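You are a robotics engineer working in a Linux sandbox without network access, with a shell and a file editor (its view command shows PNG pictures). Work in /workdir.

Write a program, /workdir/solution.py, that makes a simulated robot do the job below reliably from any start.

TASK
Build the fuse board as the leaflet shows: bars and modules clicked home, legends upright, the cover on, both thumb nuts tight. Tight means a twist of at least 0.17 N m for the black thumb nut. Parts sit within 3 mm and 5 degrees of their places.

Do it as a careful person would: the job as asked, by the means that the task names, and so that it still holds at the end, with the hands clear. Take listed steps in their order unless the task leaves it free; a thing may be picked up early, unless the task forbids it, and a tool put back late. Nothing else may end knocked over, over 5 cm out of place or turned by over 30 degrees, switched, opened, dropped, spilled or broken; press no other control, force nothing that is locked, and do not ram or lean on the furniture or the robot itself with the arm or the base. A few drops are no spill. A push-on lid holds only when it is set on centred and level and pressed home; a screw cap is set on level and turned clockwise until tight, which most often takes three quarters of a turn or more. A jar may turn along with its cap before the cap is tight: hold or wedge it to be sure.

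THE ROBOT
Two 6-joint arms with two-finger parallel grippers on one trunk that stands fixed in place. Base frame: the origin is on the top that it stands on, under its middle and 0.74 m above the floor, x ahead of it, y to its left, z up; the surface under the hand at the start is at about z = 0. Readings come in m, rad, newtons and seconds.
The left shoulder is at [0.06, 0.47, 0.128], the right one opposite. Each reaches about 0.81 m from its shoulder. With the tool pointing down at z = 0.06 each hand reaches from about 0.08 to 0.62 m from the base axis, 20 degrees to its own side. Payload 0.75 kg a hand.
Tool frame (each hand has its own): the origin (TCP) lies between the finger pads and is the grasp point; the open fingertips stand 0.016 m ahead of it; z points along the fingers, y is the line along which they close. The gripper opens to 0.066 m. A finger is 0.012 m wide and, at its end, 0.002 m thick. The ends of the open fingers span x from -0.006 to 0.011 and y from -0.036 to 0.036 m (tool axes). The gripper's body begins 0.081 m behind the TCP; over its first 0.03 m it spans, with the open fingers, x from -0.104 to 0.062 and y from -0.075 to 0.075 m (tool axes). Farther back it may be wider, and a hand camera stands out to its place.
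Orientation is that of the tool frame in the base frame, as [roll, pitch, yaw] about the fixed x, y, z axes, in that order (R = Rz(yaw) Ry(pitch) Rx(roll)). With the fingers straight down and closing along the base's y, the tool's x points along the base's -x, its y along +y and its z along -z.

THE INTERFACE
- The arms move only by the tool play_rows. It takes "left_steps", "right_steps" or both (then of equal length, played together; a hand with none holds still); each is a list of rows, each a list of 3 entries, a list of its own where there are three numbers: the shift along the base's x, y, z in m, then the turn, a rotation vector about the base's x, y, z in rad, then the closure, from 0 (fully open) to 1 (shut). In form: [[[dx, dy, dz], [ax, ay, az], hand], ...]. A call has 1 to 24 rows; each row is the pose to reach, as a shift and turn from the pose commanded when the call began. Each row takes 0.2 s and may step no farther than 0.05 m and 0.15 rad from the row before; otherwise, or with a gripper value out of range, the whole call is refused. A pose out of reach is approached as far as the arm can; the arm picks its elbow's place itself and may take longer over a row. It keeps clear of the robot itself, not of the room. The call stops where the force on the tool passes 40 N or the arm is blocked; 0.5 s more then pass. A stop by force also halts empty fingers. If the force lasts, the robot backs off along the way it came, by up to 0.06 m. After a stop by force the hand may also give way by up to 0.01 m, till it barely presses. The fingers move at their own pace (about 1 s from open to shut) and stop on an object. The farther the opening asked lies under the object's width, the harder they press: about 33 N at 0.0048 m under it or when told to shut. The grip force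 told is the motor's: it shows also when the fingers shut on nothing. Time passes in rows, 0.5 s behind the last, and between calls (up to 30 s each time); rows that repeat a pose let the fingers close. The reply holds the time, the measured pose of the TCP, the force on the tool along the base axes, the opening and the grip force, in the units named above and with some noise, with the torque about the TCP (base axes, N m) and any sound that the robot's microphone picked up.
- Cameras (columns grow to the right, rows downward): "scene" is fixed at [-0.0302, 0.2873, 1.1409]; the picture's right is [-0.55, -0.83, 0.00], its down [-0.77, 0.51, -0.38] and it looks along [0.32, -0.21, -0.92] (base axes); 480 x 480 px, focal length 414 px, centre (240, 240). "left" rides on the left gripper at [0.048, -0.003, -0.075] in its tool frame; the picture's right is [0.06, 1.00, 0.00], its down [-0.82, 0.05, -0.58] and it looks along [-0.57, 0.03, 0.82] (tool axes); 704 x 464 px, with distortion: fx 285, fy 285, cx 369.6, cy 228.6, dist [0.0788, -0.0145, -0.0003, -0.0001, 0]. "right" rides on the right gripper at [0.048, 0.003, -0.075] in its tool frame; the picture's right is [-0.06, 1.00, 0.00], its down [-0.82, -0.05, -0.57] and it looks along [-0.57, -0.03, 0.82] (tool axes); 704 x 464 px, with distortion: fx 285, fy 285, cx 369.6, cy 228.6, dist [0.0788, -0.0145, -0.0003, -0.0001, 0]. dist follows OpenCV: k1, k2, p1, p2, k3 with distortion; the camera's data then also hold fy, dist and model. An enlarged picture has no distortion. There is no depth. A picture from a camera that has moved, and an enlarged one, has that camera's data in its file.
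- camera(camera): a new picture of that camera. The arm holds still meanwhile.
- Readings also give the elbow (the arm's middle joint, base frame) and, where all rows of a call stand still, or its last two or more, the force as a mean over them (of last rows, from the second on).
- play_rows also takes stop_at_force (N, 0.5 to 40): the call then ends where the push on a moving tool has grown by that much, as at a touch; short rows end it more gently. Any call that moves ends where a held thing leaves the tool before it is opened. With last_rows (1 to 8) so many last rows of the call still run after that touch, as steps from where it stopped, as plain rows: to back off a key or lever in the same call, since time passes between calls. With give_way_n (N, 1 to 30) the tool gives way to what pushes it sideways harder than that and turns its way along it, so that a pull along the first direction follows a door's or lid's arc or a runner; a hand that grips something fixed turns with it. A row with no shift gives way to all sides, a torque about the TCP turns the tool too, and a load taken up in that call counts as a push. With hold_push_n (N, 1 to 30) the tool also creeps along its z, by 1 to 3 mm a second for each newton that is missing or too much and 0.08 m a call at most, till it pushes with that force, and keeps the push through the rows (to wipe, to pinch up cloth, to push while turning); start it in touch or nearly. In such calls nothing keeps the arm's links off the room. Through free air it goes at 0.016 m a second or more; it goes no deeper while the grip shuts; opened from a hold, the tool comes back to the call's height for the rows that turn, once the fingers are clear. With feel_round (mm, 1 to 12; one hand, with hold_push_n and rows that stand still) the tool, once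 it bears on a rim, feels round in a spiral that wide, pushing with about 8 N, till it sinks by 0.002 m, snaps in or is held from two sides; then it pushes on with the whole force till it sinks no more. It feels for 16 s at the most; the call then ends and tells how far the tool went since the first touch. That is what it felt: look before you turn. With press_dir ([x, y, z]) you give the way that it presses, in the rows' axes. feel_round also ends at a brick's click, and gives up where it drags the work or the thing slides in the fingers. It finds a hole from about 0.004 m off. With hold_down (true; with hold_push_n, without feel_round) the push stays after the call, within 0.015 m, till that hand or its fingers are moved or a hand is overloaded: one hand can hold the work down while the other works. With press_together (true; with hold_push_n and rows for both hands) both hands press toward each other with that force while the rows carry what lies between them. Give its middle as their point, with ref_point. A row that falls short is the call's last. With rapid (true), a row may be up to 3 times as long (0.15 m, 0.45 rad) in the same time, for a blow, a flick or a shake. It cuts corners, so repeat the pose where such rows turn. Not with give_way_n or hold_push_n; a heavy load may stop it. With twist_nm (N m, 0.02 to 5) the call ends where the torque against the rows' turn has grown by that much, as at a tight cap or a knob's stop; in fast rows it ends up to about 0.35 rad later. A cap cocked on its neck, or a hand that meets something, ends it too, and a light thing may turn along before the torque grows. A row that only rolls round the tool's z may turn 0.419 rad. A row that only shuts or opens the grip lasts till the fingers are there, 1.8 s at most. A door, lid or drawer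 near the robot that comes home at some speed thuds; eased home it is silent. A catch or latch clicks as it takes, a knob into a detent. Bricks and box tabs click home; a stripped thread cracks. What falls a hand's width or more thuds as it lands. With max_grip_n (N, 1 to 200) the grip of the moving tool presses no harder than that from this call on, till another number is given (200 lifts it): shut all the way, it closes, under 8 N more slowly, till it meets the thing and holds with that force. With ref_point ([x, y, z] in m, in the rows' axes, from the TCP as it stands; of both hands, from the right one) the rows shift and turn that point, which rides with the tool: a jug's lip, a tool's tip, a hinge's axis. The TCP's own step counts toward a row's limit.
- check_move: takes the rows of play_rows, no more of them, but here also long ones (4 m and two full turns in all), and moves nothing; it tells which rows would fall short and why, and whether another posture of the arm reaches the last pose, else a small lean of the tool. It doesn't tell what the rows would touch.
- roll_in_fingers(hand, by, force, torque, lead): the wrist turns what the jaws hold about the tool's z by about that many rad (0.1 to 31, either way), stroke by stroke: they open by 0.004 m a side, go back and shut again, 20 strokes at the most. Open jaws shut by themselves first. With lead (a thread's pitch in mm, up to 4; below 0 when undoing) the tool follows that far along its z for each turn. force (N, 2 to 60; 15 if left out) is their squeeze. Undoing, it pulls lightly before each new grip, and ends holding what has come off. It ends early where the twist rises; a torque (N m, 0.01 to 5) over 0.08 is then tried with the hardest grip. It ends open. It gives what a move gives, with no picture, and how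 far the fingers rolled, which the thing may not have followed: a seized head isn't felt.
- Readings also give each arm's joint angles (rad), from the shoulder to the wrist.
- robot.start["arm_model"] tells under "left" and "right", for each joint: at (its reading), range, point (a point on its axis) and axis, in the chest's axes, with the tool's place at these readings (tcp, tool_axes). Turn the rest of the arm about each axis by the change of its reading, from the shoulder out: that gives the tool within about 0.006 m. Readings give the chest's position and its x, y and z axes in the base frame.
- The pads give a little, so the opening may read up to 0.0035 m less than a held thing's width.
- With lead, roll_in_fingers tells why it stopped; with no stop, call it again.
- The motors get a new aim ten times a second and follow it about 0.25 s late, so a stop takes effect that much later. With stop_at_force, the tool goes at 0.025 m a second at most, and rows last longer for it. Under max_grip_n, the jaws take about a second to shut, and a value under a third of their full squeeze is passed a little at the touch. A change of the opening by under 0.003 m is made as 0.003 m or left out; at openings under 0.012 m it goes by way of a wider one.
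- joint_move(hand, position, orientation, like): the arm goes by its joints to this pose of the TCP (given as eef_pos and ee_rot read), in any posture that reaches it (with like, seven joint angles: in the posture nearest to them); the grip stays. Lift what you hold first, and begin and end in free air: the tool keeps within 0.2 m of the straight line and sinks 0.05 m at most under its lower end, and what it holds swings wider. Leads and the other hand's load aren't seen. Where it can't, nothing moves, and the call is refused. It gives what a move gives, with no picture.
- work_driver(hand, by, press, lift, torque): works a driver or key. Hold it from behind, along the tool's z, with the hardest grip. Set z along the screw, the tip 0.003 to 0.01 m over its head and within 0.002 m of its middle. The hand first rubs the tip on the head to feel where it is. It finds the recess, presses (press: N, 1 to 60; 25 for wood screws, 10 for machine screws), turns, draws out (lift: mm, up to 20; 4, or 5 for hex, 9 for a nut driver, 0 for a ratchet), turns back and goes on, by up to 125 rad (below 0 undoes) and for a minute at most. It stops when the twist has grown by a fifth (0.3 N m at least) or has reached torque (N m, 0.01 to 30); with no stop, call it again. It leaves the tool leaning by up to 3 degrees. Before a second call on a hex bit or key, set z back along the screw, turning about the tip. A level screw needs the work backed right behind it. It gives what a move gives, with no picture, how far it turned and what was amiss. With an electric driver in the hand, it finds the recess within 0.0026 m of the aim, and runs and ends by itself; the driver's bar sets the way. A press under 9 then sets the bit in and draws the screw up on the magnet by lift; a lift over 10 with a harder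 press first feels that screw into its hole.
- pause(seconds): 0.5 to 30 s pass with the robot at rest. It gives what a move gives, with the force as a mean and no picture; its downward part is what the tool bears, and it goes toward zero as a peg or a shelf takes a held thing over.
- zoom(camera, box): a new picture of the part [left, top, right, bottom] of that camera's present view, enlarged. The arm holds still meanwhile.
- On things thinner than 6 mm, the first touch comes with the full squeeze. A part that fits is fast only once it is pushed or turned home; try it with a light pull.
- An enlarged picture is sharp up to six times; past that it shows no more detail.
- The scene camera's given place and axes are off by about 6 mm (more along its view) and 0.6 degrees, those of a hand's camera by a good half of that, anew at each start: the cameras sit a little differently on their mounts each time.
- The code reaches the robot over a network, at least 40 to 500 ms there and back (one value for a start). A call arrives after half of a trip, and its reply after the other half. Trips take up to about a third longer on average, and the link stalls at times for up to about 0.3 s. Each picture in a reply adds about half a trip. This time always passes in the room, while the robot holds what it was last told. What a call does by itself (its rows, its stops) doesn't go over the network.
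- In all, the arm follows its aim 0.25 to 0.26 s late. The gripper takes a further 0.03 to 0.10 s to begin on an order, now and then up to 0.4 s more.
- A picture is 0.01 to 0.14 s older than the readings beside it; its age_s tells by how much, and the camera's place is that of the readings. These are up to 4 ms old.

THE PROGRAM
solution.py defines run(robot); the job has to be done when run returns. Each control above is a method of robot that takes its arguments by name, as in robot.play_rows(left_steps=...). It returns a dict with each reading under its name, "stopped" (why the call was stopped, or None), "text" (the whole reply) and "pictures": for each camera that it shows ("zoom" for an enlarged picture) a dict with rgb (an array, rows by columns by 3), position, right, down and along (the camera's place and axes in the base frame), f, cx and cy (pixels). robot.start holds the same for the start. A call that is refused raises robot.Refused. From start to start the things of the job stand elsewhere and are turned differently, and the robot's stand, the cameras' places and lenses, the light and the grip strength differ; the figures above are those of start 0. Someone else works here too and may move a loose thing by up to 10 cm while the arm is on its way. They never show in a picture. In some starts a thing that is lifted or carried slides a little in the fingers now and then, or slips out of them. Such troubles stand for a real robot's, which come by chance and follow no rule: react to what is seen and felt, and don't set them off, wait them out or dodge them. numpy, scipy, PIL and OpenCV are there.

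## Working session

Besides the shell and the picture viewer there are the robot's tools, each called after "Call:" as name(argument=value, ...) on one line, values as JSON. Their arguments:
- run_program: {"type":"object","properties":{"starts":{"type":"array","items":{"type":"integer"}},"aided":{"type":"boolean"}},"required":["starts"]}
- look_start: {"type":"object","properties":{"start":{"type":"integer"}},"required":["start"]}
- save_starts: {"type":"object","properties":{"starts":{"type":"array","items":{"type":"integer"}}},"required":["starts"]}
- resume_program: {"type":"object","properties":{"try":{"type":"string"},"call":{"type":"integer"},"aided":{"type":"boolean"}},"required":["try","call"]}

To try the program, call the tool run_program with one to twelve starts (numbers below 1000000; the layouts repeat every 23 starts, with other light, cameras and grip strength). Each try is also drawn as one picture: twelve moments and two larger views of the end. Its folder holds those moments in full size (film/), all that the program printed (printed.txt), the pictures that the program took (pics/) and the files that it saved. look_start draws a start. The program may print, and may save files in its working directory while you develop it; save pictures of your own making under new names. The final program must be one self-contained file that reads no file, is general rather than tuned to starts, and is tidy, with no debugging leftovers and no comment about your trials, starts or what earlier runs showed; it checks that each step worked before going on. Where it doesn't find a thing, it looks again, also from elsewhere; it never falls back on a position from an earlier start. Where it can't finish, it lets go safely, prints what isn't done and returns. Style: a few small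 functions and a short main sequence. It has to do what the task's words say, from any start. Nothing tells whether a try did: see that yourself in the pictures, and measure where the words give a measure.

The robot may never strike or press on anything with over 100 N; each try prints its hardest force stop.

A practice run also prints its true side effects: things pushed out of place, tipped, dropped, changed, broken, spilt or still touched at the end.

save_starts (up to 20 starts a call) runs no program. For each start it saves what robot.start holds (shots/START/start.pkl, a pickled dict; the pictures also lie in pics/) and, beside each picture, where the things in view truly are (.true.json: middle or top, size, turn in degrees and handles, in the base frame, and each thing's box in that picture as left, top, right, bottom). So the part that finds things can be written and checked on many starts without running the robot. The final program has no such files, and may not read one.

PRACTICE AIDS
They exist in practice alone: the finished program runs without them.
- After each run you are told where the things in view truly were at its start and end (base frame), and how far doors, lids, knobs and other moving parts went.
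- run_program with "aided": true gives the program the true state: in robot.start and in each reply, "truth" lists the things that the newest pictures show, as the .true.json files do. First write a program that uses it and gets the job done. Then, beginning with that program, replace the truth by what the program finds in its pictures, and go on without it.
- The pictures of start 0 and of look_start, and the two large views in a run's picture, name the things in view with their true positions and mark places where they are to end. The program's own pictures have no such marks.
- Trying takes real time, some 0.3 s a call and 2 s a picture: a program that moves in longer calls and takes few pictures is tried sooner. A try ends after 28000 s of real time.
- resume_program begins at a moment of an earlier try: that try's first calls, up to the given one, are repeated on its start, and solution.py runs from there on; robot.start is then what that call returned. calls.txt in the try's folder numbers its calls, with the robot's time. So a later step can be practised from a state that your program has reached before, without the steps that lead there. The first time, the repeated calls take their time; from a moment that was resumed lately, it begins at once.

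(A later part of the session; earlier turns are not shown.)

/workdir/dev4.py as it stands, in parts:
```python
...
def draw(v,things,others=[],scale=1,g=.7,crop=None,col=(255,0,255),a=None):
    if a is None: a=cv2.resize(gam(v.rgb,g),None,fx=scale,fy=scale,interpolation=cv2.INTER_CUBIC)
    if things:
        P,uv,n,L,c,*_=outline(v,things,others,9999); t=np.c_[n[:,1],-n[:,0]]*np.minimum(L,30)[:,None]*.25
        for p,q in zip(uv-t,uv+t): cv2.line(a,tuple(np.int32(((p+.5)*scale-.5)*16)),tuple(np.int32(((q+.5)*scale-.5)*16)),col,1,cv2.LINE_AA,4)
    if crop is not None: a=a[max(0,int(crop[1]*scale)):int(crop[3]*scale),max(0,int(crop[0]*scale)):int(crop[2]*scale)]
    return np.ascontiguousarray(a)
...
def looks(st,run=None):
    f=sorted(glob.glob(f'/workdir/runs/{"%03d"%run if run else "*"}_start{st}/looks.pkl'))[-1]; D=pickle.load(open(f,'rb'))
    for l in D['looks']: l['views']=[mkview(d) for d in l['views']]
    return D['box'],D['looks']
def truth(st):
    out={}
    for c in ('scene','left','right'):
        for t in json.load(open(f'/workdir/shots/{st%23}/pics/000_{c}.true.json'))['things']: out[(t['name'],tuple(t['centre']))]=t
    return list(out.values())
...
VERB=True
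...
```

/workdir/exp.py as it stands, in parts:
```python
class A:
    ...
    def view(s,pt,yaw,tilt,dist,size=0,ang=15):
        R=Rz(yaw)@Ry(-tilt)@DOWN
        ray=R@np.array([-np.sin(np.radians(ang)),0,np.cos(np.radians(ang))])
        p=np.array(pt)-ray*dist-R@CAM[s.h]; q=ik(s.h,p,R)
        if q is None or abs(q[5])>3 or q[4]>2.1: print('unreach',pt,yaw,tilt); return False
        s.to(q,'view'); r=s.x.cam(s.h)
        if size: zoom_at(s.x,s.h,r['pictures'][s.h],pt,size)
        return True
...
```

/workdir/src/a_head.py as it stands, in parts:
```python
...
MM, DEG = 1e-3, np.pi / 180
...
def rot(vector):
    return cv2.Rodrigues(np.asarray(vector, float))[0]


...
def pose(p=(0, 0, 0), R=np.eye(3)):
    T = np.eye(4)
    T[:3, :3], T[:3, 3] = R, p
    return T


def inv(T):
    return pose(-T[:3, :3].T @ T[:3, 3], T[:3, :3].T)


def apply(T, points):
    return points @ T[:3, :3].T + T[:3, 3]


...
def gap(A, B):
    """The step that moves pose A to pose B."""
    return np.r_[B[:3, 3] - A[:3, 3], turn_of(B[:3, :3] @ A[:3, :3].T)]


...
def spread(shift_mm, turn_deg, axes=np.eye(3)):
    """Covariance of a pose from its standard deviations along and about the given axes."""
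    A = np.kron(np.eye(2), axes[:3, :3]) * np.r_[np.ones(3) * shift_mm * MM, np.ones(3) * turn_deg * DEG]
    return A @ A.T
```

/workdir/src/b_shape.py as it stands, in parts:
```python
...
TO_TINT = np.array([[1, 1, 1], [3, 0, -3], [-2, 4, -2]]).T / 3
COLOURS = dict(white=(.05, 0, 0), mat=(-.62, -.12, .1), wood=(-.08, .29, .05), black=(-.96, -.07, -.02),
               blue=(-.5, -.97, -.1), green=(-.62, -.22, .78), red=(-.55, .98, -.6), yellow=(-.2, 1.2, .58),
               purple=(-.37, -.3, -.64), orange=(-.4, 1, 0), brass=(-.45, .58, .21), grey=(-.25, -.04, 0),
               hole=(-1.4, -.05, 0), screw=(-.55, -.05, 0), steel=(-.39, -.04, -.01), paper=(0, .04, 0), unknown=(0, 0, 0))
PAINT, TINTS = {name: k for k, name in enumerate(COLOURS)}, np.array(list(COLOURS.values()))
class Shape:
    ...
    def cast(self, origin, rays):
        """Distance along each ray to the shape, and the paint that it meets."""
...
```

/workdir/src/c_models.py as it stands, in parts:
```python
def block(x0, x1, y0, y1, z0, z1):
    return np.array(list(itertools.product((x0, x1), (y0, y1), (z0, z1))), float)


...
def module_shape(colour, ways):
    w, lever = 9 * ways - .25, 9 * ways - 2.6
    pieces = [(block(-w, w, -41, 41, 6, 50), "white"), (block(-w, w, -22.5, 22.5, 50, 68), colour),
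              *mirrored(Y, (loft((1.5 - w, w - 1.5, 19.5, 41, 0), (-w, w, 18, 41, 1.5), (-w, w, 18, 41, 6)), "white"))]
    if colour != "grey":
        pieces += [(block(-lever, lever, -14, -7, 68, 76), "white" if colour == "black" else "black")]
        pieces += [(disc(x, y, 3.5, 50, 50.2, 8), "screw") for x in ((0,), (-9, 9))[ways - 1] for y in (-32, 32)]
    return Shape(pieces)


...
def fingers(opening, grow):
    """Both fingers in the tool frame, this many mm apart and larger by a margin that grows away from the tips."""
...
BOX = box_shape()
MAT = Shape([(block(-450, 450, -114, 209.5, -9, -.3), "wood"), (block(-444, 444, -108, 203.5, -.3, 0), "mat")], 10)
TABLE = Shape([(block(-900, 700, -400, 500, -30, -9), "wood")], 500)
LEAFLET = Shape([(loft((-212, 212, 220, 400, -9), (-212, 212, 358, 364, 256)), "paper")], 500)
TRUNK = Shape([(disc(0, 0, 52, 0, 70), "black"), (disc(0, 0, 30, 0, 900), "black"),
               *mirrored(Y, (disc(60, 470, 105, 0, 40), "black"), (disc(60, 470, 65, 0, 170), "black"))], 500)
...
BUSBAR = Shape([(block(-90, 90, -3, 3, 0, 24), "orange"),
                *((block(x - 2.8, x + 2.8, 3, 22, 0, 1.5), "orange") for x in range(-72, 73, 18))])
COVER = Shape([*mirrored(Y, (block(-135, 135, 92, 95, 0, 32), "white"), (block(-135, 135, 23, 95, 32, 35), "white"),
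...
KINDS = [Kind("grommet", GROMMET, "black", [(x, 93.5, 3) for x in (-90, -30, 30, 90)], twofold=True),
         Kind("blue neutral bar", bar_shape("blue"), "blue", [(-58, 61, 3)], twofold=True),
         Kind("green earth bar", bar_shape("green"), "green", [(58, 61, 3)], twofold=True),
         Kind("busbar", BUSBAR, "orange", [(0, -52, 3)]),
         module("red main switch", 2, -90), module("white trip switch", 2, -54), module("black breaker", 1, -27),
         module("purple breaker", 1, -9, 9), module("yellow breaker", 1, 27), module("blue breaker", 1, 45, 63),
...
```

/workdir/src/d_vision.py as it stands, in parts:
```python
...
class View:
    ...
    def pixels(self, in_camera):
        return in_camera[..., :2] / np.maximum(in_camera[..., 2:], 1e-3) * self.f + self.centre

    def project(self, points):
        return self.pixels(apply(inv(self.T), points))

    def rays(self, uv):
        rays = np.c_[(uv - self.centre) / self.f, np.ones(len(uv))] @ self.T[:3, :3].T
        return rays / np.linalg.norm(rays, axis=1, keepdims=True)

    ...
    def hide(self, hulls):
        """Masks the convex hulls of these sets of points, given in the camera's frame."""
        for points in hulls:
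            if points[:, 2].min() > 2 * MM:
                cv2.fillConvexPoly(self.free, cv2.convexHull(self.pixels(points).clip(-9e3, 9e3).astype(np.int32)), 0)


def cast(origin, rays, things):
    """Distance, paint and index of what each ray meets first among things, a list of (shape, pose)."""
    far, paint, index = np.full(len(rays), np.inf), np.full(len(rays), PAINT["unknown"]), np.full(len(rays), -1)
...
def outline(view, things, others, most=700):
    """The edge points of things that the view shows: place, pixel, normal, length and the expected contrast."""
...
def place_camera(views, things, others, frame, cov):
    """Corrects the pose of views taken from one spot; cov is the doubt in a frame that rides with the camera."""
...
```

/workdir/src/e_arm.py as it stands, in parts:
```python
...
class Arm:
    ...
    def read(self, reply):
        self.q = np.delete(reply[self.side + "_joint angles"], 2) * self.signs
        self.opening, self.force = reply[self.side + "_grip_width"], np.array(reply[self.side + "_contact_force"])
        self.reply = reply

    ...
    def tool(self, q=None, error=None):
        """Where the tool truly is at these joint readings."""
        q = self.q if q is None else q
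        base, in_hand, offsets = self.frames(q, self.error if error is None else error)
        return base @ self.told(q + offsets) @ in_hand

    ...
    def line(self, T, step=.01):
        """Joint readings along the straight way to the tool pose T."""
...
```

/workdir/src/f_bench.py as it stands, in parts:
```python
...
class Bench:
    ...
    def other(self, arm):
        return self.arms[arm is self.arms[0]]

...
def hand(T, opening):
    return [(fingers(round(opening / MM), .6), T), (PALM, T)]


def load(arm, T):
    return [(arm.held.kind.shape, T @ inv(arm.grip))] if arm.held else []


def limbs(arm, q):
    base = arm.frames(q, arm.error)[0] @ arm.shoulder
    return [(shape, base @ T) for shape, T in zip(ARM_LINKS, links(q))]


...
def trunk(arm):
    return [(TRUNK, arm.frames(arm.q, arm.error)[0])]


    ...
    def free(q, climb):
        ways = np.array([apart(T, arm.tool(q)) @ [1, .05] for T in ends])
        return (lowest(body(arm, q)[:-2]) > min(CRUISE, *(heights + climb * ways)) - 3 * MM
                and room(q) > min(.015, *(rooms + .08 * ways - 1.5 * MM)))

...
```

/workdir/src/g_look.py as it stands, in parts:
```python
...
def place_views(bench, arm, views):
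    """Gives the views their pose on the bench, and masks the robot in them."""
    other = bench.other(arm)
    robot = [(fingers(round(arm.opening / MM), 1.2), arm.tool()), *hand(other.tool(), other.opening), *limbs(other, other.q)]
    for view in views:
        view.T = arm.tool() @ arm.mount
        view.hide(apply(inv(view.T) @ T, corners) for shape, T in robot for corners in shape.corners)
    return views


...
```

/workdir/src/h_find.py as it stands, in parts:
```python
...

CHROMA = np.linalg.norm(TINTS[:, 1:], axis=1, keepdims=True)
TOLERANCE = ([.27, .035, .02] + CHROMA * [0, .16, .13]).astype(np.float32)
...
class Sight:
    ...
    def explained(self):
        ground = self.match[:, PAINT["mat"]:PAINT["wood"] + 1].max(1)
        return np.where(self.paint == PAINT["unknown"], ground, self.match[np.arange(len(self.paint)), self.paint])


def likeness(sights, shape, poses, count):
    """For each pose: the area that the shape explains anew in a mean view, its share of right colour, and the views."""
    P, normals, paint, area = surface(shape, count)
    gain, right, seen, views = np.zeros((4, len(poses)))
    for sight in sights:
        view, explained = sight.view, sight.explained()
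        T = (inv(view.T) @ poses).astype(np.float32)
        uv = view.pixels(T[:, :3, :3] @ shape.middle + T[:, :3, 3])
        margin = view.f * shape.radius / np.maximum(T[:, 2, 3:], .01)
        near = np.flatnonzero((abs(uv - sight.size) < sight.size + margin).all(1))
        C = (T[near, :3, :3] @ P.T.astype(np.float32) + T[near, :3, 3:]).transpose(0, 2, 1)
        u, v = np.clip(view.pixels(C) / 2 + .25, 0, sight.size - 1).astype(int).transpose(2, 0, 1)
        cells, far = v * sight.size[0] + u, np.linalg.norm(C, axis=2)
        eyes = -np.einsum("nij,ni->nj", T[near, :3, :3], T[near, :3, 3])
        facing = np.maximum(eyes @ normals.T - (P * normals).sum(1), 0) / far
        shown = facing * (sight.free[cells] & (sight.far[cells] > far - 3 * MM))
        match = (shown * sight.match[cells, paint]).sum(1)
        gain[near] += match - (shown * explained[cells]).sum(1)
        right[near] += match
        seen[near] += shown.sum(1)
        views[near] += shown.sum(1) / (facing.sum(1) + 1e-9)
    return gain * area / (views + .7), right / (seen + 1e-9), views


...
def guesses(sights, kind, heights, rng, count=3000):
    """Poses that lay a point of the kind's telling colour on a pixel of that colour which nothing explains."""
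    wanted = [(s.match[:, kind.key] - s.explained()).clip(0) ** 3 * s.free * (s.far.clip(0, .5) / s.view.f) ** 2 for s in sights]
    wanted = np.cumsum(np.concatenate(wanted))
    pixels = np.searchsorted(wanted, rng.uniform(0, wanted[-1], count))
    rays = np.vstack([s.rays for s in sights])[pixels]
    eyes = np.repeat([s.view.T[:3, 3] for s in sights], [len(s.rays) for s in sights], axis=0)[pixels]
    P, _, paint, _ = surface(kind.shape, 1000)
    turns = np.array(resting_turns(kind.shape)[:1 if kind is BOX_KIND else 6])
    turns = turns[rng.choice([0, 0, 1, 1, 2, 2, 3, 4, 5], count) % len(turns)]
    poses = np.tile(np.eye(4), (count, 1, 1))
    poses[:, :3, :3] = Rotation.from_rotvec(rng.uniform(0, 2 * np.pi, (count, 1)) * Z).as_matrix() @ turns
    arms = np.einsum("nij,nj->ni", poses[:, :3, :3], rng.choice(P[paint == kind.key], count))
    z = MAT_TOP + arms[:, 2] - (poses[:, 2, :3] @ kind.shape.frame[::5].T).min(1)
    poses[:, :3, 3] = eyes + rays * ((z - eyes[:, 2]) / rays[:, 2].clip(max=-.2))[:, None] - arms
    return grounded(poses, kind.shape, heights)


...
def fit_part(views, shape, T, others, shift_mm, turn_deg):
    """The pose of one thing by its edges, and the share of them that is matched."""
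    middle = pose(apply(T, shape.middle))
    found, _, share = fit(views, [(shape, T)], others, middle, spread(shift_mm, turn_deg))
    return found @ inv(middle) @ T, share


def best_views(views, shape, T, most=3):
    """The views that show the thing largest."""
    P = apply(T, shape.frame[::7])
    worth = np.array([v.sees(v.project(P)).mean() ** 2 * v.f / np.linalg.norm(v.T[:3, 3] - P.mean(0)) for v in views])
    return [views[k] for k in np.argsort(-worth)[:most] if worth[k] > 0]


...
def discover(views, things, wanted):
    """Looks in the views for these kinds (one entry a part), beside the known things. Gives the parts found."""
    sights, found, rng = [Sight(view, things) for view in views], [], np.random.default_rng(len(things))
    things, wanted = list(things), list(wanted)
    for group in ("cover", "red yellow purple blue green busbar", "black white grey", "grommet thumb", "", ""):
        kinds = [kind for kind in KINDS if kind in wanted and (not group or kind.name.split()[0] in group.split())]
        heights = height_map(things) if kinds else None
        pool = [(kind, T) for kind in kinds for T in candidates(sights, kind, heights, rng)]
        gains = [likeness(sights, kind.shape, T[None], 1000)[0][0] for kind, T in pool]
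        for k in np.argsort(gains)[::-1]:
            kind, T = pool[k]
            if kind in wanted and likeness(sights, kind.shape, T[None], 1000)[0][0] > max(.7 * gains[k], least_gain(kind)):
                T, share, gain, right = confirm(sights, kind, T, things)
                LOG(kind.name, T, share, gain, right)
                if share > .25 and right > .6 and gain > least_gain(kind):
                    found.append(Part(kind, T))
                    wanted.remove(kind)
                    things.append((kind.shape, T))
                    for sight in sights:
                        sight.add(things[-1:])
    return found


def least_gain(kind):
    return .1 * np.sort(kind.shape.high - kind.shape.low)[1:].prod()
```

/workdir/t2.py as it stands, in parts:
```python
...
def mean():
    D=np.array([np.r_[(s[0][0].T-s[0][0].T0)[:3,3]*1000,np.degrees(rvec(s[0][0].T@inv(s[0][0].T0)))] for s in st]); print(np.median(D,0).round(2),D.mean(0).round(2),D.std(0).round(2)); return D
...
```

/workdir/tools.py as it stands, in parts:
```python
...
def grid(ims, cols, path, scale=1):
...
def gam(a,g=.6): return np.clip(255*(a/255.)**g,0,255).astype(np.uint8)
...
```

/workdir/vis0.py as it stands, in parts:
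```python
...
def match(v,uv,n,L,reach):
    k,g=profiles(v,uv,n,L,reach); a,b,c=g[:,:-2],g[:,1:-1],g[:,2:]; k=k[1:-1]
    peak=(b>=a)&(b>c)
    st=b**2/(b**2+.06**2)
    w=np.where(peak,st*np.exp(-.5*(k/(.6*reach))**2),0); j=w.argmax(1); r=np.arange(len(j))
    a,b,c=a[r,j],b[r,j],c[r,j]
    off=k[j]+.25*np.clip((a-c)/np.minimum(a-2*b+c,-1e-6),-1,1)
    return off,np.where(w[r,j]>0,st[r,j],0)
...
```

```bash
cd /workdir; python - <<'E'
p='src/c_models.py'; s=open(p).read()
s=s.replace("block(-450, 450, -114, 209.5, -9, -.3)","block(-450, 450, -120, 210, -9, -.3)").replace("block(-444, 444, -108, 203.5, -.3, 0)","block(-444, 444, -114, 204, -.3, 0)")
s=s.replace('''pieces = [(block(-w, w, -41, 41, 6, 50), "white")''','''pieces = [(block(-w, w, -41, 41, 6, 50), "shell")''').replace('''(-w, w, 18, 41, 6)), "white"))]''','''(-w, w, 18, 41, 6)), "shell"))]''')
s=s.replace('''68, 76), "white" if colour''','''68, 76), "shell" if colour''')
open(p,'w').write(s)
p='src/b_shape.py'; s=open(p).read()
s=s.replace("black=(-.96, -.07, -.02),\n","black=(-.96, -.07, -.02), shell=(0, -.04, -.01),\n")
open(p,'w').write(s)
p='src/g_look.py'; s=open(p).read()
s=s.replace('''    robot = [(fingers(round(arm.opening / MM), 1.2), arm.tool()), *hand(other.tool(), other.opening), *limbs(other, other.q)]
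''','''    robot = [(fingers(round(arm.opening / MM), 1.2), arm.tool()), *hand(other.tool(), other.opening),
             *limbs(other, other.q), *trunk(arm)]
''')
open(p,'w').write(s)
p='src/d_vision.py'; s=open(p).read()
s=s.replace('''        for points in hulls:
            if points[:, 2].min() > 2 * MM:
                cv2.fillConvexPoly(self.free, cv2.convexHull(self.pixels(points).clip(-9e3, 9e3).astype(np.int32)), 0)
''','''        for points in hulls:
            ahead, behind = points[points[:, 2] > 3 * MM], points[points[:, 2] <= 3 * MM]
            cuts = [a + (b - a) * (a[2] - 3 * MM) / (a[2] - b[2]) for a in ahead for b in behind]
            if len(ahead):
                corners = self.pixels(np.vstack([ahead, *cuts])).clip(-3e4, 3e4)
                cv2.fillConvexPoly(self.free, cv2.convexHull(corners.astype(np.int32)), 0)
''')
open(p,'w').write(s)

p='src/h_find.py'; s=open(p).read()
a=s.index("CHROMA ="); b=s.index("def likeness")
s=s[:a]+'''TOLERANCE = [.13, .035, .02] + np.linalg.norm(TINTS[:, 1:], axis=1, keepdims=True) * [0, .16, .13]
CELL = 4 * MM


class Part:
    def __init__(self, kind, T):
        self.kind, self.T, self.seated = kind, T, False


def misfit(tints, paints=slice(None)):
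    """How far each tint is from each paint, lit or shaded."""
    d = abs(tints[..., None, :] - TINTS[paints].astype(np.float32)) - np.float32([.28, 0, 0])
    return ((d.clip(0) / TOLERANCE[paints].astype(np.float32)) ** 2).sum(-1)


class Sight:
    """A view at half size, as evidence: what each pixel looks like, and how well the known things explain it."""

    def __init__(self, view, things):
        self.view, self.free = view, view.free[:-1:2, ::2] > 0
        self.size, self.free = np.array(self.free.shape[::-1]), self.free.ravel()
        uv = np.mgrid[:self.size[1], :self.size[0]][::-1].reshape(2, -1).T * 2 + .5
        image = cv2.resize(view.image[:2 * self.size[1]], self.size, interpolation=cv2.INTER_AREA)
        self.rays, tints = view.rays(uv), (np.log(image.reshape(-1, 3)) @ TO_TINT).astype(np.float32)
        self.ground = view.T[:3, 3] + self.rays * (view.T[2, 3] - .02) / np.maximum(-self.rays[:, 2:], .01)
        self.free &= (abs(self.ground[:, :2] - [.35, 0]) < [.33, .62]).all(1)
        self.far, self.paint, _ = cast(view.T[:3, 3], self.rays, things)
        self.match = 1 / (1 + (misfit(tints - self.white(tints)) / 5) ** 2)
        self.match[:, PAINT["unknown"]] = self.match[:, PAINT["mat"]:PAINT["wood"] + 1].max(1)
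        self.add([])

    def add(self, things):
        far, paint, _ = cast(self.view.T[:3, 3], self.rays, things)
        self.paint, self.far = np.where(far < self.far, paint, self.paint), np.minimum(far, self.far)
        self.explained = self.match[np.arange(len(self.paint)), self.paint]

    def white(self, tints):
        """The tint of white here: that which makes most of the view white, mat or wood, best where it should be."""
        some = np.random.default_rng(0).choice(len(tints), 500, p=(self.free + 1e-6) / (self.free + 1e-6).sum())
        tints, paint = tints[some], self.paint[some]
        guesses = np.vstack([(tints[:120, None] - TINTS[:3]).reshape(-1, 3), [4.8, .1, .03]]).astype(np.float32)
        guesses = guesses[(abs(guesses[:, 1:] - [.1, .03]) < [.3, .08]).all(1)]
        d = (((tints - guesses[:, None])[:, :, None] - TINTS[:3]) ** 2 / (TOLERANCE[:3] + [.15, 0, 0]) ** 2).sum(-1)
        votes = (np.where(np.arange(3) == paint[:, None], 1, .5) / (1 + d / 2)).max(2).sum(1)
        return guesses[np.argsort(-votes)[:5]].mean(0)


'''+s[b:]
s=s.replace("view, explained = sight.view, sight.explained()","view = sight.view").replace("(shown * explained[cells])","(shown * sight.explained[cells])").replace("s.explained())","s.explained)")
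s=s.replace('''            if kind in wanted and likeness(sights, kind.shape, T[None], 1000)[0][0] > max(.7 * gains[k], least_gain(kind)):
''','''            gain, right, _ = likeness(sights, kind.shape, T[None], 1000)
            if kind in wanted and gain > max(.7 * gains[k], least_gain(kind)) and right > .6:
''')
open(p,'w').write(s)
E
cat >> dev4.py <<'E'
def survey_views(st,run=None):
    B,L=looks(st,run); th=[(BOX,B),(MAT,B),(TABLE,B),(LEAFLET,B)]; V=[]
    for l in L:
        if l['tag']!='survey': continue
        for v in l['views']: v.hide(apply(inv(v.T),c) for c in TRUNK.corners)
        place_camera(l['views'],th[:2],th[2:],l['views'][0].T.copy(),spread(1.5,.25))
        V+=l['views']
    return B,th,V
E
cat > t27.py <<'E'
from dev4 import *
import sys
st=int(sys.argv[1]); B,th,V=survey_views(st)
t=time.time(); F=discover(V,th,[k for k in KINDS for s in k.seats]); print(len(F),time.time()-t)
P=[(p.kind.shape,p.T) for p in F]
grid([draw(v,P,th,g=.8) for v in V[1::2]],2,'v/a.png',.85)
pickle.dump([(p.kind.name,p.T) for p in F],open(f'v/found{st}.pkl','wb'))
E
OMP_NUM_THREADS=1 python t27.py 5
```

```text
   cover              [297. 386.   8.] up [0.01 0.01 1.  ] share 0.54 gain 35282 right 0.96
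   red main switch    [ 142. -186.   21.] up [0.99 0.11 0.03] share 0.46 gain 3694 right 0.92
   blue breaker       [ 223. -438.   12.] up [-0.98  0.01  0.18] share 0.20 gain 2140 right 0.71
   blue breaker       [ 208. -444.   14.] up [ 0.98 -0.18  0.07] share 0.11 gain 2126 right 0.71
   blue breaker       [ 223. -438.   12.] up [ 0.99 -0.01  0.16] share 0.21 gain 2132 right 0.71
   blue breaker       [ 212. -446.   12.] up [0.99 0.02 0.11] share 0.10 gain 2120 right 0.72
   yellow breaker     [ 214. -447.   12.] up [-0.99  0.08  0.1 ] share 0.10 gain 1873 right 0.66
   yellow breaker     [ 223. -438.   12.] up [-0.99  0.02  0.14] share 0.18 gain 1984 right 0.67
   yellow breaker     [ 223. -441.   17.] up [-0.99 -0.14  0.07] share 0.16 gain 1984 right 0.68
   blue breaker       [ 232. -448.   12.] up [-0.99  0.06  0.12] share 0.08 gain 1897 right 0.67
   blue breaker       [ 228. -449.   11.] up [-1.    0.01  0.1 ] share 0.09 gain 1825 right 0.65
   blue breaker       [ 211. -423.   21.] up [ 1.    0.06 -0.  ] share 0.08 gain 1452 right 0.58
   yellow breaker     [ 222. -436.   13.] up [ 0.91 -0.08  0.41] share 0.17 gain 1839 right 0.68
   yellow breaker     [ 223. -438.   12.] up [-0.99  0.02  0.14] share 0.18 gain 1983 right 0.67
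   busbar             [ 488. -276.  -12.] up [-0.01 -0.06  1.  ] share 0.34 gain 1604 right 0.74
   blue breaker       [ 227. -396.   13.] up [ 0.99 -0.07  0.08] share 0.07 gain 1495 right 0.64
   purple breaker     [ 245. -215.    8.] up [0.   0.01 1.  ] share 0.65 gain 1543 right 0.80
   green breaker      [ 338. -146.   63.] up [ 0.2  -0.9  -0.38] share 0.15 gain 1332 right 0.69
   yellow breaker     [ 245. -313.    8.] up [0. 0. 1.] share 0.66 gain 1311 right 0.75
   green breaker      [ 365. -155.   83.] up [ 0.14  0.05 -0.99] share 0.22 gain 1310 right 0.76
   green breaker      [ 360. -136.   81.] up [ 0.51  0.14 -0.85] share 0.19 gain 1235 right 0.68
   green breaker      [ 375. -120.   29.] up [-0.98  0.18 -0.11] share 0.23 gain 1222 right 0.63
   green breaker      [ 327. -153.   56.] up [ 0.17 -0.99 -0.01] share 0.23 gain 1269 right 0.69
   green earth bar    [462. -34.  16.] up [ 0.    1.   -0.01] share 0.40 gain 1252 right 0.77
   green breaker      [ 374. -120.   27.] up [-0.99 -0.   -0.11] share 0.20 gain 1214 right 0.63
   blue neutral bar   [469.  82.  16.] up [-0.    1.   -0.06] share 0.51 gain 1045 right 0.69
   green breaker      [ 370. -215.    8.] up [0.   0.01 1.  ] share 0.59 gain 1097 right 0.68
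   purple breaker     [ 370. -362.    8.] up [ 0.01 -0.    1.  ] share 0.53 gain 890 right 0.63
   grey blank         [ 227. -388.   21.] up [ 0.98  0.02 -0.2 ] share 0.40 gain 2878 right 0.87
   white trip switch  [ 370. -150.    8.] up [0.   0.01 1.  ] share 0.67 gain 2448 right 0.90
   black breaker      [ 523. -618.   12.] up [-0.99 -0.1   0.09] share 0.06 gain 1395 right 0.63
   grommet            [ 565. -576.    8.] up [ 0.11 -0.95 -0.28] share 0.29 gain 703 right 0.85
   black breaker      [ 571. -661.   12.] up [-0.99 -0.07  0.15] share 0.18 gain 919 right 0.62
   black breaker      [ 546. -648.   10.] up [-1.   -0.01 -0.02] share 0.05 gain 1181 right 0.72
   black breaker      [ 564. -654.   11.] up [-1.   -0.08  0.01] share 0.05 gain 1202 right 0.67
   black breaker      [ 578. -663.   13.] up [-0.99 -0.1   0.13] share 0.17 gain 970 right 0.64
   blue breaker       [ 370. -264.    8.] up [0.   0.01 1.  ] share 0.65 gain 1001 right 0.64
   black breaker      [ 370. -313.    8.] up [0. 0. 1.] share 0.65 gain 985 right 0.70
   grommet            [ 579. -580.   10.] up [-0.23 -0.97  0.01] share 0.05 gain 746 right 0.92
   grommet            [ 575. -579.    8.] up [-0.13 -0.98  0.12] share 0.04 gain 750 right 0.92
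   grommet            [ 580. -578.    8.] up [-0.12 -0.99  0.1 ] share 0.04 gain 742 right 0.93
   grommet            [ 572. -578.    7.] up [-0.08 -1.    0.04] share 0.07 gain 716 right 0.92
   grommet            [ 574. -583.    7.] up [ 0.08 -0.98  0.17] share 0.04 gain 720 right 0.91
   grommet            [ 571. -581.    6.] up [ 0.04 -0.98  0.19] share 0.03 gain 721 right 0.91
   grommet            [ 577. -597.   16.] up [ 0.1  -0.97 -0.23] share 0.03 gain 715 right 0.93
   grommet            [ 569. -579.   11.] up [-0.05 -0.99  0.15] share 0.02 gain 699 right 0.92
   thumb nut          [539. 313.  19.] up [ 0.02  0.06 -1.  ] share 0.24 gain 375 right 0.82
   thumb nut          [539. 313.  19.] up [ 0.02  0.04 -1.  ] share 0.24 gain 372 right 0.81
   thumb nut          [538. 313.  17.] up [-0.03 -0.   -1.  ] share 0.19 gain 402 right 0.83
   thumb nut          [539. 313.  17.] up [-0.    0.03 -1.  ] share 0.19 gain 403 right 0.84
   thumb nut          [538. 313.  17.] up [ 0.03  0.02 -1.  ] share 0.20 gain 399 right 0.83
   thumb nut          [538. 313.  17.] up [ 0.02  0.02 -1.  ] share 0.19 gain 402 right 0.84
   thumb nut          [538. 313.  17.] up [-0.03  0.02 -1.  ] share 0.19 gain 401 right 0.84
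   thumb nut          [539. 313.  16.] up [-0.   -0.06 -1.  ] share 0.20 gain 394 right 0.83
   blue breaker       [ 245. -362.    8.] up [-0.  0.  1.] share 0.63 gain 923 right 0.61
   grommet            [ 581. -578.    9.] up [-0.18 -0.98  0.11] share 0.04 gain 748 right 0.93
   grommet            [ 577. -580.    8.] up [-0.09 -0.99  0.14] share 0.04 gain 746 right 0.92
   grommet            [ 579. -576.    6.] up [-0.02 -0.98  0.21] share 0.04 gain 735 right 0.93
   grommet            [ 573. -576.   11.] up [-0.09 -0.99  0.13] share 0.03 gain 731 right 0.93
   grommet            [ 582. -586.    9.] up [-0.22 -0.98  0.03] share 0.05 gain 611 right 0.88
   grommet            [ 572. -601.   10.] up [ 0.09 -0.99 -0.12] share 0.03 gain 717 right 0.92
   grommet            [ 574. -584.    7.] up [-0.13 -0.99  0.1 ] share 0.05 gain 727 right 0.91
   grommet            [ 565. -592.    6.] up [ 0.03 -0.99  0.13] share 0.06 gain 695 right 0.91
   thumb nut          [539. 312.  20.] up [-0.06  0.05 -1.  ] share 0.24 gain 372 right 0.81
   thumb nut          [539. 313.  19.] up [ 0.06  0.02 -1.  ] share 0.24 gain 373 right 0.81
   thumb nut          [539. 312.  19.] up [-0.08  0.03 -1.  ] share 0.24 gain 376 right 0.81
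   thumb nut          [540. 312.  19.] up [-0.   -0.1  -0.99] share 0.25 gain 373 right 0.81
   thumb nut          [536. 321.  17.] up [ 0.05 -0.   -1.  ] share 0.19 gain 376 right 0.80
   thumb nut          [539. 313.  19.] up [-0.01  0.01 -1.  ] share 0.25 gain 374 right 0.81
   thumb nut          [538. 313.  17.] up [-0.08 -0.03 -1.  ] share 0.19 gain 406 right 0.84
   thumb nut          [535. 322.  15.] up [ 0.04 -0.01 -1.  ] share 0.18 gain 370 right 0.78
15 18.752689123153687
```

```bash
cd /workdir; cat >> dev4.py <<'E'
KN={k.name:k for k in KINDS}
TN={'slide-in grommet':'grommet','orange busbar':'busbar','fuse board cover':'cover'}
def true_upright(st,dy=.005):
    out=[]
    for t in truth(st):
        if t['tilt']<1:
            k=KN[TN.get(t['name'],t['name'])]; R=rot(Z*t['yaw']*DEG); out.append((k,pose(np.array(t['centre'])+[0,dy,0]-R@k.shape.middle,R)))
    return out
def closeup(v,shape,T,others=[],size=300,over=True,g=.6,pad=1.15):
    c=v.project(apply(T,shape.middle)); r=pad*shape.radius*v.f/np.linalg.norm(v.T[:3,3]-apply(T,shape.middle)); s=size/2/r
    A=np.array([[s,0,size/2-s*c[0]],[0,s,size/2-s*c[1]]]); a=cv2.warpAffine(gam(v.rgb,g),A,(size,size),flags=cv2.INTER_CUBIC)
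    if over:
        P,uv,n,L,*_=outline(v,[(shape,T)],others,9999); t=np.c_[n[:,1],-n[:,0]]*np.minimum(L,30)[:,None]*.2
        for p,q in zip(uv-t,uv+t): cv2.line(a,tuple(np.int32((p*s+A[:,2])*16)),tuple(np.int32((q*s+A[:,2])*16)),(255,0,255),1,cv2.LINE_AA,4)
    return a
E
cat > t30.py <<'E'
from dev4 import *
ims=[]
for st in (5,0,9,13):
    B,th,V=survey_views(st); S=[Sight(v,th) for v in V]
    for k,T in true_upright(st):
        if k.name=='busbar':
            vs=best_views(V,k.shape,T); T2,sh=fit_part(vs,k.shape,T,th,2,2); print(st,gap(T,T2)/U,sh,likeness(S,k.shape,T2[None],3000))
            ims+=[closeup(vs[0],k.shape,T2,th,500,pad=.8,g=.8)]
grid(ims,2,'v/a.png',1)
E
OMP_NUM_THREADS=1 python t30.py
```

```text
5 [ 0.08  0.11  0.53 -0.3  -0.89 -0.26] 0.5706428440939477 (array([0.]), array([0.59]), array([6.51]))
0 [ 0.38 -0.33  0.07  0.36 -0.77  0.46] 0.6068737482538044 (array([0.]), array([0.44]), array([5.08]))
9 [-0.45 -5.41 -1.56 -0.34 -0.56  0.17] 0.3804091235643567 (array([0.]), array([0.56]), array([4.91]))
13 [ 0.36  0.51 -1.42 -0.15  0.45  0.15] 0.49652649260507514 (array([0.]), array([0.66]), array([4.64]))
```

View /workdir/v/a.png

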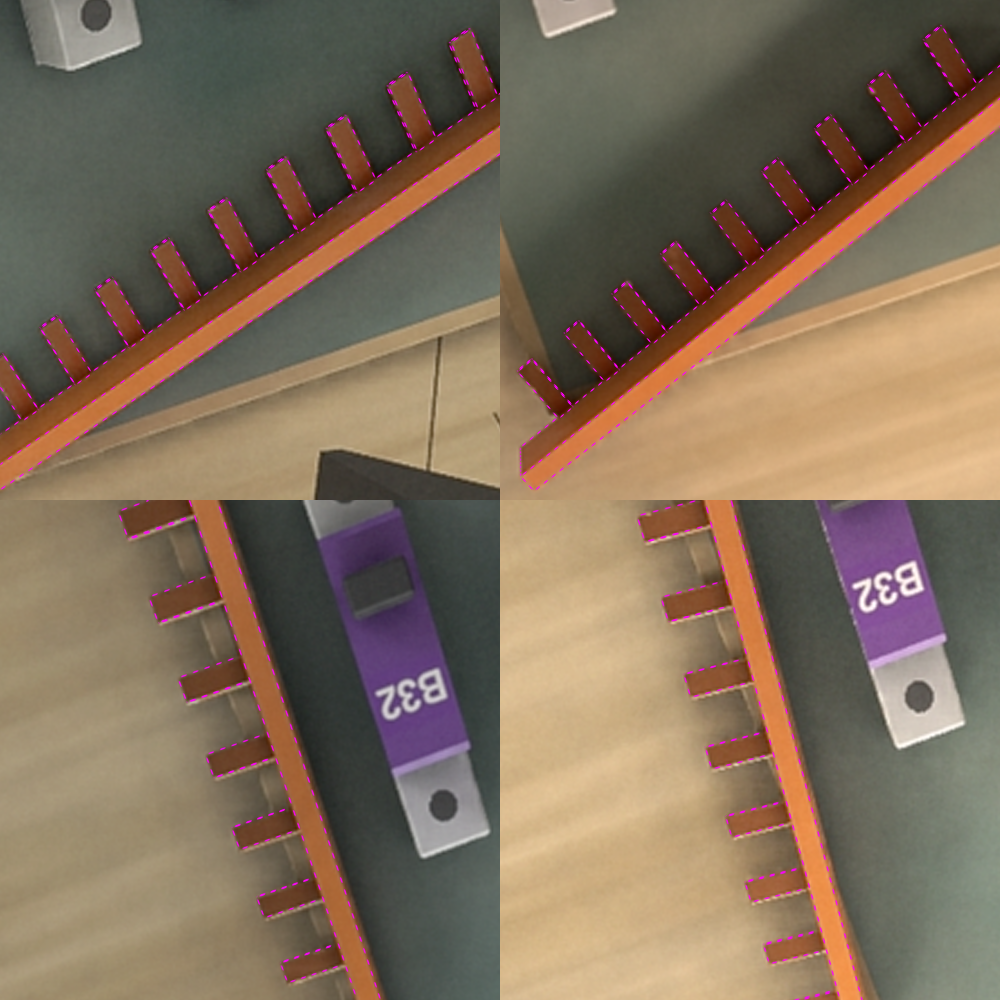

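```bash
cd /workdir; sed -i 's/(block(x - 2.8, x + 2.8, 3, 22, 0, 1.5), "orange")/(block(x - 2.8, x + 2.8, 3, 22, 0, 1.5), "copper")/' src/c_models.py; sed -i 's/orange=(-.4, 1, 0),/orange=(-.4, 1, 0), copper=(-.8, .8, -.1),/' src/b_shape.py; cat > t26.py <<'E'
from dev4 import *
names=list(COLOURS); ALL={}; VERB=False
for st in (0,4,1,2,5,9,13,20):
    B,th,V=survey_views(st); P=[(k,T) for k,T in true_upright(st,.002)]+[(KN['green breaker'],pose([.37,-.218,.009],B[:3,:3]))]*(st!=9)
    if st==5: P+=[(KN[n],T) for n,T in pickle.load(open('v/found5.pkl','rb')) if n in('grey blank','red main switch','blue neutral bar','green earth bar')]
    if st in(9,13): P+=[(KN['grey blank'],pose([.245,-.267,.009],B[:3,:3]))]
    P+=[(KN['thumb nut'],pose([.475,y,.009])) for y in(.19,-.088)]
    Q=[]
    for i,(k,T) in enumerate(P):
        T2,sh=fit_part(best_views(V,k.shape,T),k.shape,T,th+[(a.shape,b) for j,(a,b) in enumerate(P) if j!=i],4,1.5)
        if sh>.36: Q.append((k.shape,T2))
        else: print(st,k.name,round(sh,2),end='; ')
    for v in V[1::2]:
        s=Sight(v,th+Q); H,W=s.size[::-1]; pm=s.paint.reshape(H,W).astype(np.uint8)
        ok=(cv2.erode(pm,np.ones((3,3)))==cv2.dilate(pm,np.ones((3,3)))).ravel()&s.free
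        t=np.log(cv2.resize(v.image[:2*H],(W,H),interpolation=cv2.INTER_AREA).reshape(-1,3)-11)@TO_TINT
        m=ok&(s.paint==1)
        if m.sum()<3000: continue
        t-=np.median(t[m],0)
        for p in np.unique(s.paint[ok]):
            m=ok&(s.paint==p); ALL.setdefault(names[p],[]).append(t[m][np.random.permutation(m.sum())[:max(1,m.sum()//4)]])
print()
w=np.median(np.vstack(ALL['white']),0); print('mat is',-w)
for p in names:
    if p in ALL:
        R=np.vstack(ALL[p])-w; print('%7s'%p,'%6d'%len(R),*[np.percentile(R[:,k],[3,10,50,90,97]) for k in range(3)])
E
OMP_NUM_THREADS=1 python t26.py
```

```text
0 thumb nut 0.1; 0 thumb nut 0.04; 4 blue neutral bar 0.34; 4 thumb nut 0.01; 4 thumb nut 0.11; 1 thumb nut 0.13; 1 thumb nut 0.09; 5 grommet 0.25; 5 thumb nut 0.07; 5 thumb nut 0.08; 9 purple breaker 0.35; 13 grey blank 0.07; 13 thumb nut 0.03; 20 grommet 0.35; 20 thumb nut 0.1; 
mat is [-0.88 -0.12  0.13]
  white 195155 [-0.81 -0.51  0.    0.61  0.73] [-0.1  -0.06  0.    0.05  0.08] [-0.02 -0.01  0.    0.02  0.03]
    mat 312644 [-1.58 -1.31 -0.88 -0.55 -0.31] [-0.21 -0.18 -0.12 -0.05  0.  ] [0.02 0.1  0.13 0.17 0.19]
   wood 388977 [-1.22 -0.68 -0.26  0.14  0.33] [0.   0.26 0.34 0.42 0.51] [0.01 0.05 0.07 0.09 0.11]
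  black   9712 [-1.98 -1.76 -1.32 -1.   -0.41] [-0.11 -0.09 -0.04  0.02  0.06] [-0.05 -0.04 -0.01  0.02  0.05]
  shell  28202 [-0.97 -0.81 -0.43  0.03  0.16] [-0.09 -0.06 -0.03  0.04  0.08] [-0.03 -0.01  0.01  0.04  0.06]
   blue   5454 [-1.34 -1.13 -0.81 -0.37  0.1 ] [-1.4  -1.29 -1.1  -0.53 -0.23] [-0.14 -0.12 -0.08 -0.02  0.02]
  green   3148 [-1.6  -1.36 -0.92 -0.5   0.15] [-0.4  -0.32 -0.21 -0.09 -0.04] [0.11 0.61 0.95 1.12 1.22]
    red    831 [-1.24 -1.09 -0.72 -0.05  0.31] [0.1  0.41 1.11 1.45 1.57] [-0.81 -0.76 -0.65 -0.3  -0.11]
 yellow   2463 [-1.12 -0.96 -0.58 -0.3  -0.16] [1.11 1.22 1.5  1.79 1.96] [0.5  0.58 0.75 0.93 1.04]
 purple   3299 [-1.35 -1.12 -0.76 -0.32  0.08] [-0.36 -0.35 -0.3  -0.16 -0.09] [-0.88 -0.83 -0.74 -0.33 -0.13]
 orange   1889 [-1.61 -1.37 -0.79 -0.39 -0.27] [0.83 1.01 1.21 1.41 1.55] [-0.04 -0.02  0.05  0.13  0.19]
 copper    414 [-1.87 -1.65 -1.21 -0.68 -0.48] [0.86 0.9  1.06 1.45 1.88] [-0.07 -0.05 -0.03  0.03  0.06]
  brass    632 [-1.32 -0.96 -0.71 -0.45 -0.37] [0.03 0.1  0.69 0.88 0.93] [-0.01  0.01  0.21  0.31  0.4 ]
   grey    481 [-0.71 -0.41 -0.13  0.03  0.05] [-0.07 -0.06 -0.05 -0.03 -0.02] [-0.01 -0.01  0.01  0.02  0.03]
   hole    123 [-3.69 -3.55 -2.66 -1.34 -0.8 ] [-0.28 -0.21 -0.02  0.14  0.34] [-0.15 -0.08  0.03  0.15  0.23]
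  screw    637 [-1.49 -1.35 -1.04 -0.83 -0.67] [-0.09 -0.06 -0.02  0.06  0.11] [-0.03 -0.02 -0.    0.03  0.06]
  steel   9808 [-1.05 -0.79 -0.57 -0.26 -0.15] [-0.1  -0.08 -0.04  0.01  0.05] [-0.02 -0.01  0.    0.02  0.04]
  paper  55223 [-1.05 -0.67 -0.19  0.05  0.12] [-0.02  0.02  0.07  0.16  0.3 ] [-0.08 -0.02  0.    0.03  0.04]
```

```bash
cd /workdir; sed -i 's/reshape(-1,3)-11)/reshape(-1,3)-6)/; s/\[3,10,50,90,97\]/[10,50,90]/; s/else: print(st,k.name.*/else: pass/' t26.py; OMP_NUM_THREADS=1 python t26.py
```

```text
mat is [-0.84 -0.12  0.12]
  white 195155 [-0.5   0.    0.55] [-0.05  0.    0.04] [-0.01  0.    0.02]
    mat 312644 [-1.23 -0.84 -0.53] [-0.17 -0.12 -0.05] [0.09 0.12 0.15]
   wood 388977 [-0.64 -0.24  0.11] [0.25 0.32 0.39] [0.04 0.06 0.08]
  black   9712 [-1.63 -1.24 -0.93] [-0.08 -0.04  0.01] [-0.04 -0.02  0.01]
  shell  28202 [-0.77 -0.42  0.03] [-0.06 -0.03  0.04] [-0.01  0.01  0.03]
   blue   5454 [-1.07 -0.76 -0.35] [-1.19 -1.03 -0.54] [-0.12 -0.09 -0.04]
  green   3148 [-1.27 -0.88 -0.49] [-0.29 -0.2  -0.09] [0.58 0.88 1.01]
    red    831 [-1.02 -0.7  -0.21] [0.56 1.03 1.32] [-0.72 -0.62 -0.34]
 yellow   2463 [-0.87 -0.54 -0.28] [1.13 1.38 1.61] [0.52 0.67 0.82]
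 purple   3299 [-1.04 -0.71 -0.29] [-0.33 -0.29 -0.15] [-0.78 -0.69 -0.3 ]
 orange   1889 [-1.29 -0.77 -0.35] [0.94 1.13 1.27] [-0.03  0.02  0.08]
 copper    414 [-1.51 -1.14 -0.62] [0.85 0.97 1.28] [-0.08 -0.05 -0.02]
  brass    632 [-0.92 -0.67 -0.45] [0.1  0.64 0.8 ] [0.01 0.19 0.27]
   grey    481 [-0.52 -0.13 -0.  ] [-0.06 -0.05 -0.03] [-0.    0.01  0.02]
   hole    123 [-2.79 -2.14 -1.27] [-0.2  -0.06  0.18] [-0.08  0.01  0.09]
  screw    637 [-1.29 -0.97 -0.77] [-0.06 -0.02  0.05] [-0.02 -0.01  0.02]
  steel   9808 [-0.76 -0.54 -0.26] [-0.08 -0.04  0.01] [-0.01 -0.    0.02]
  paper  55223 [-0.65 -0.19  0.04] [0.02 0.07 0.15] [-0.02 -0.    0.02]
```

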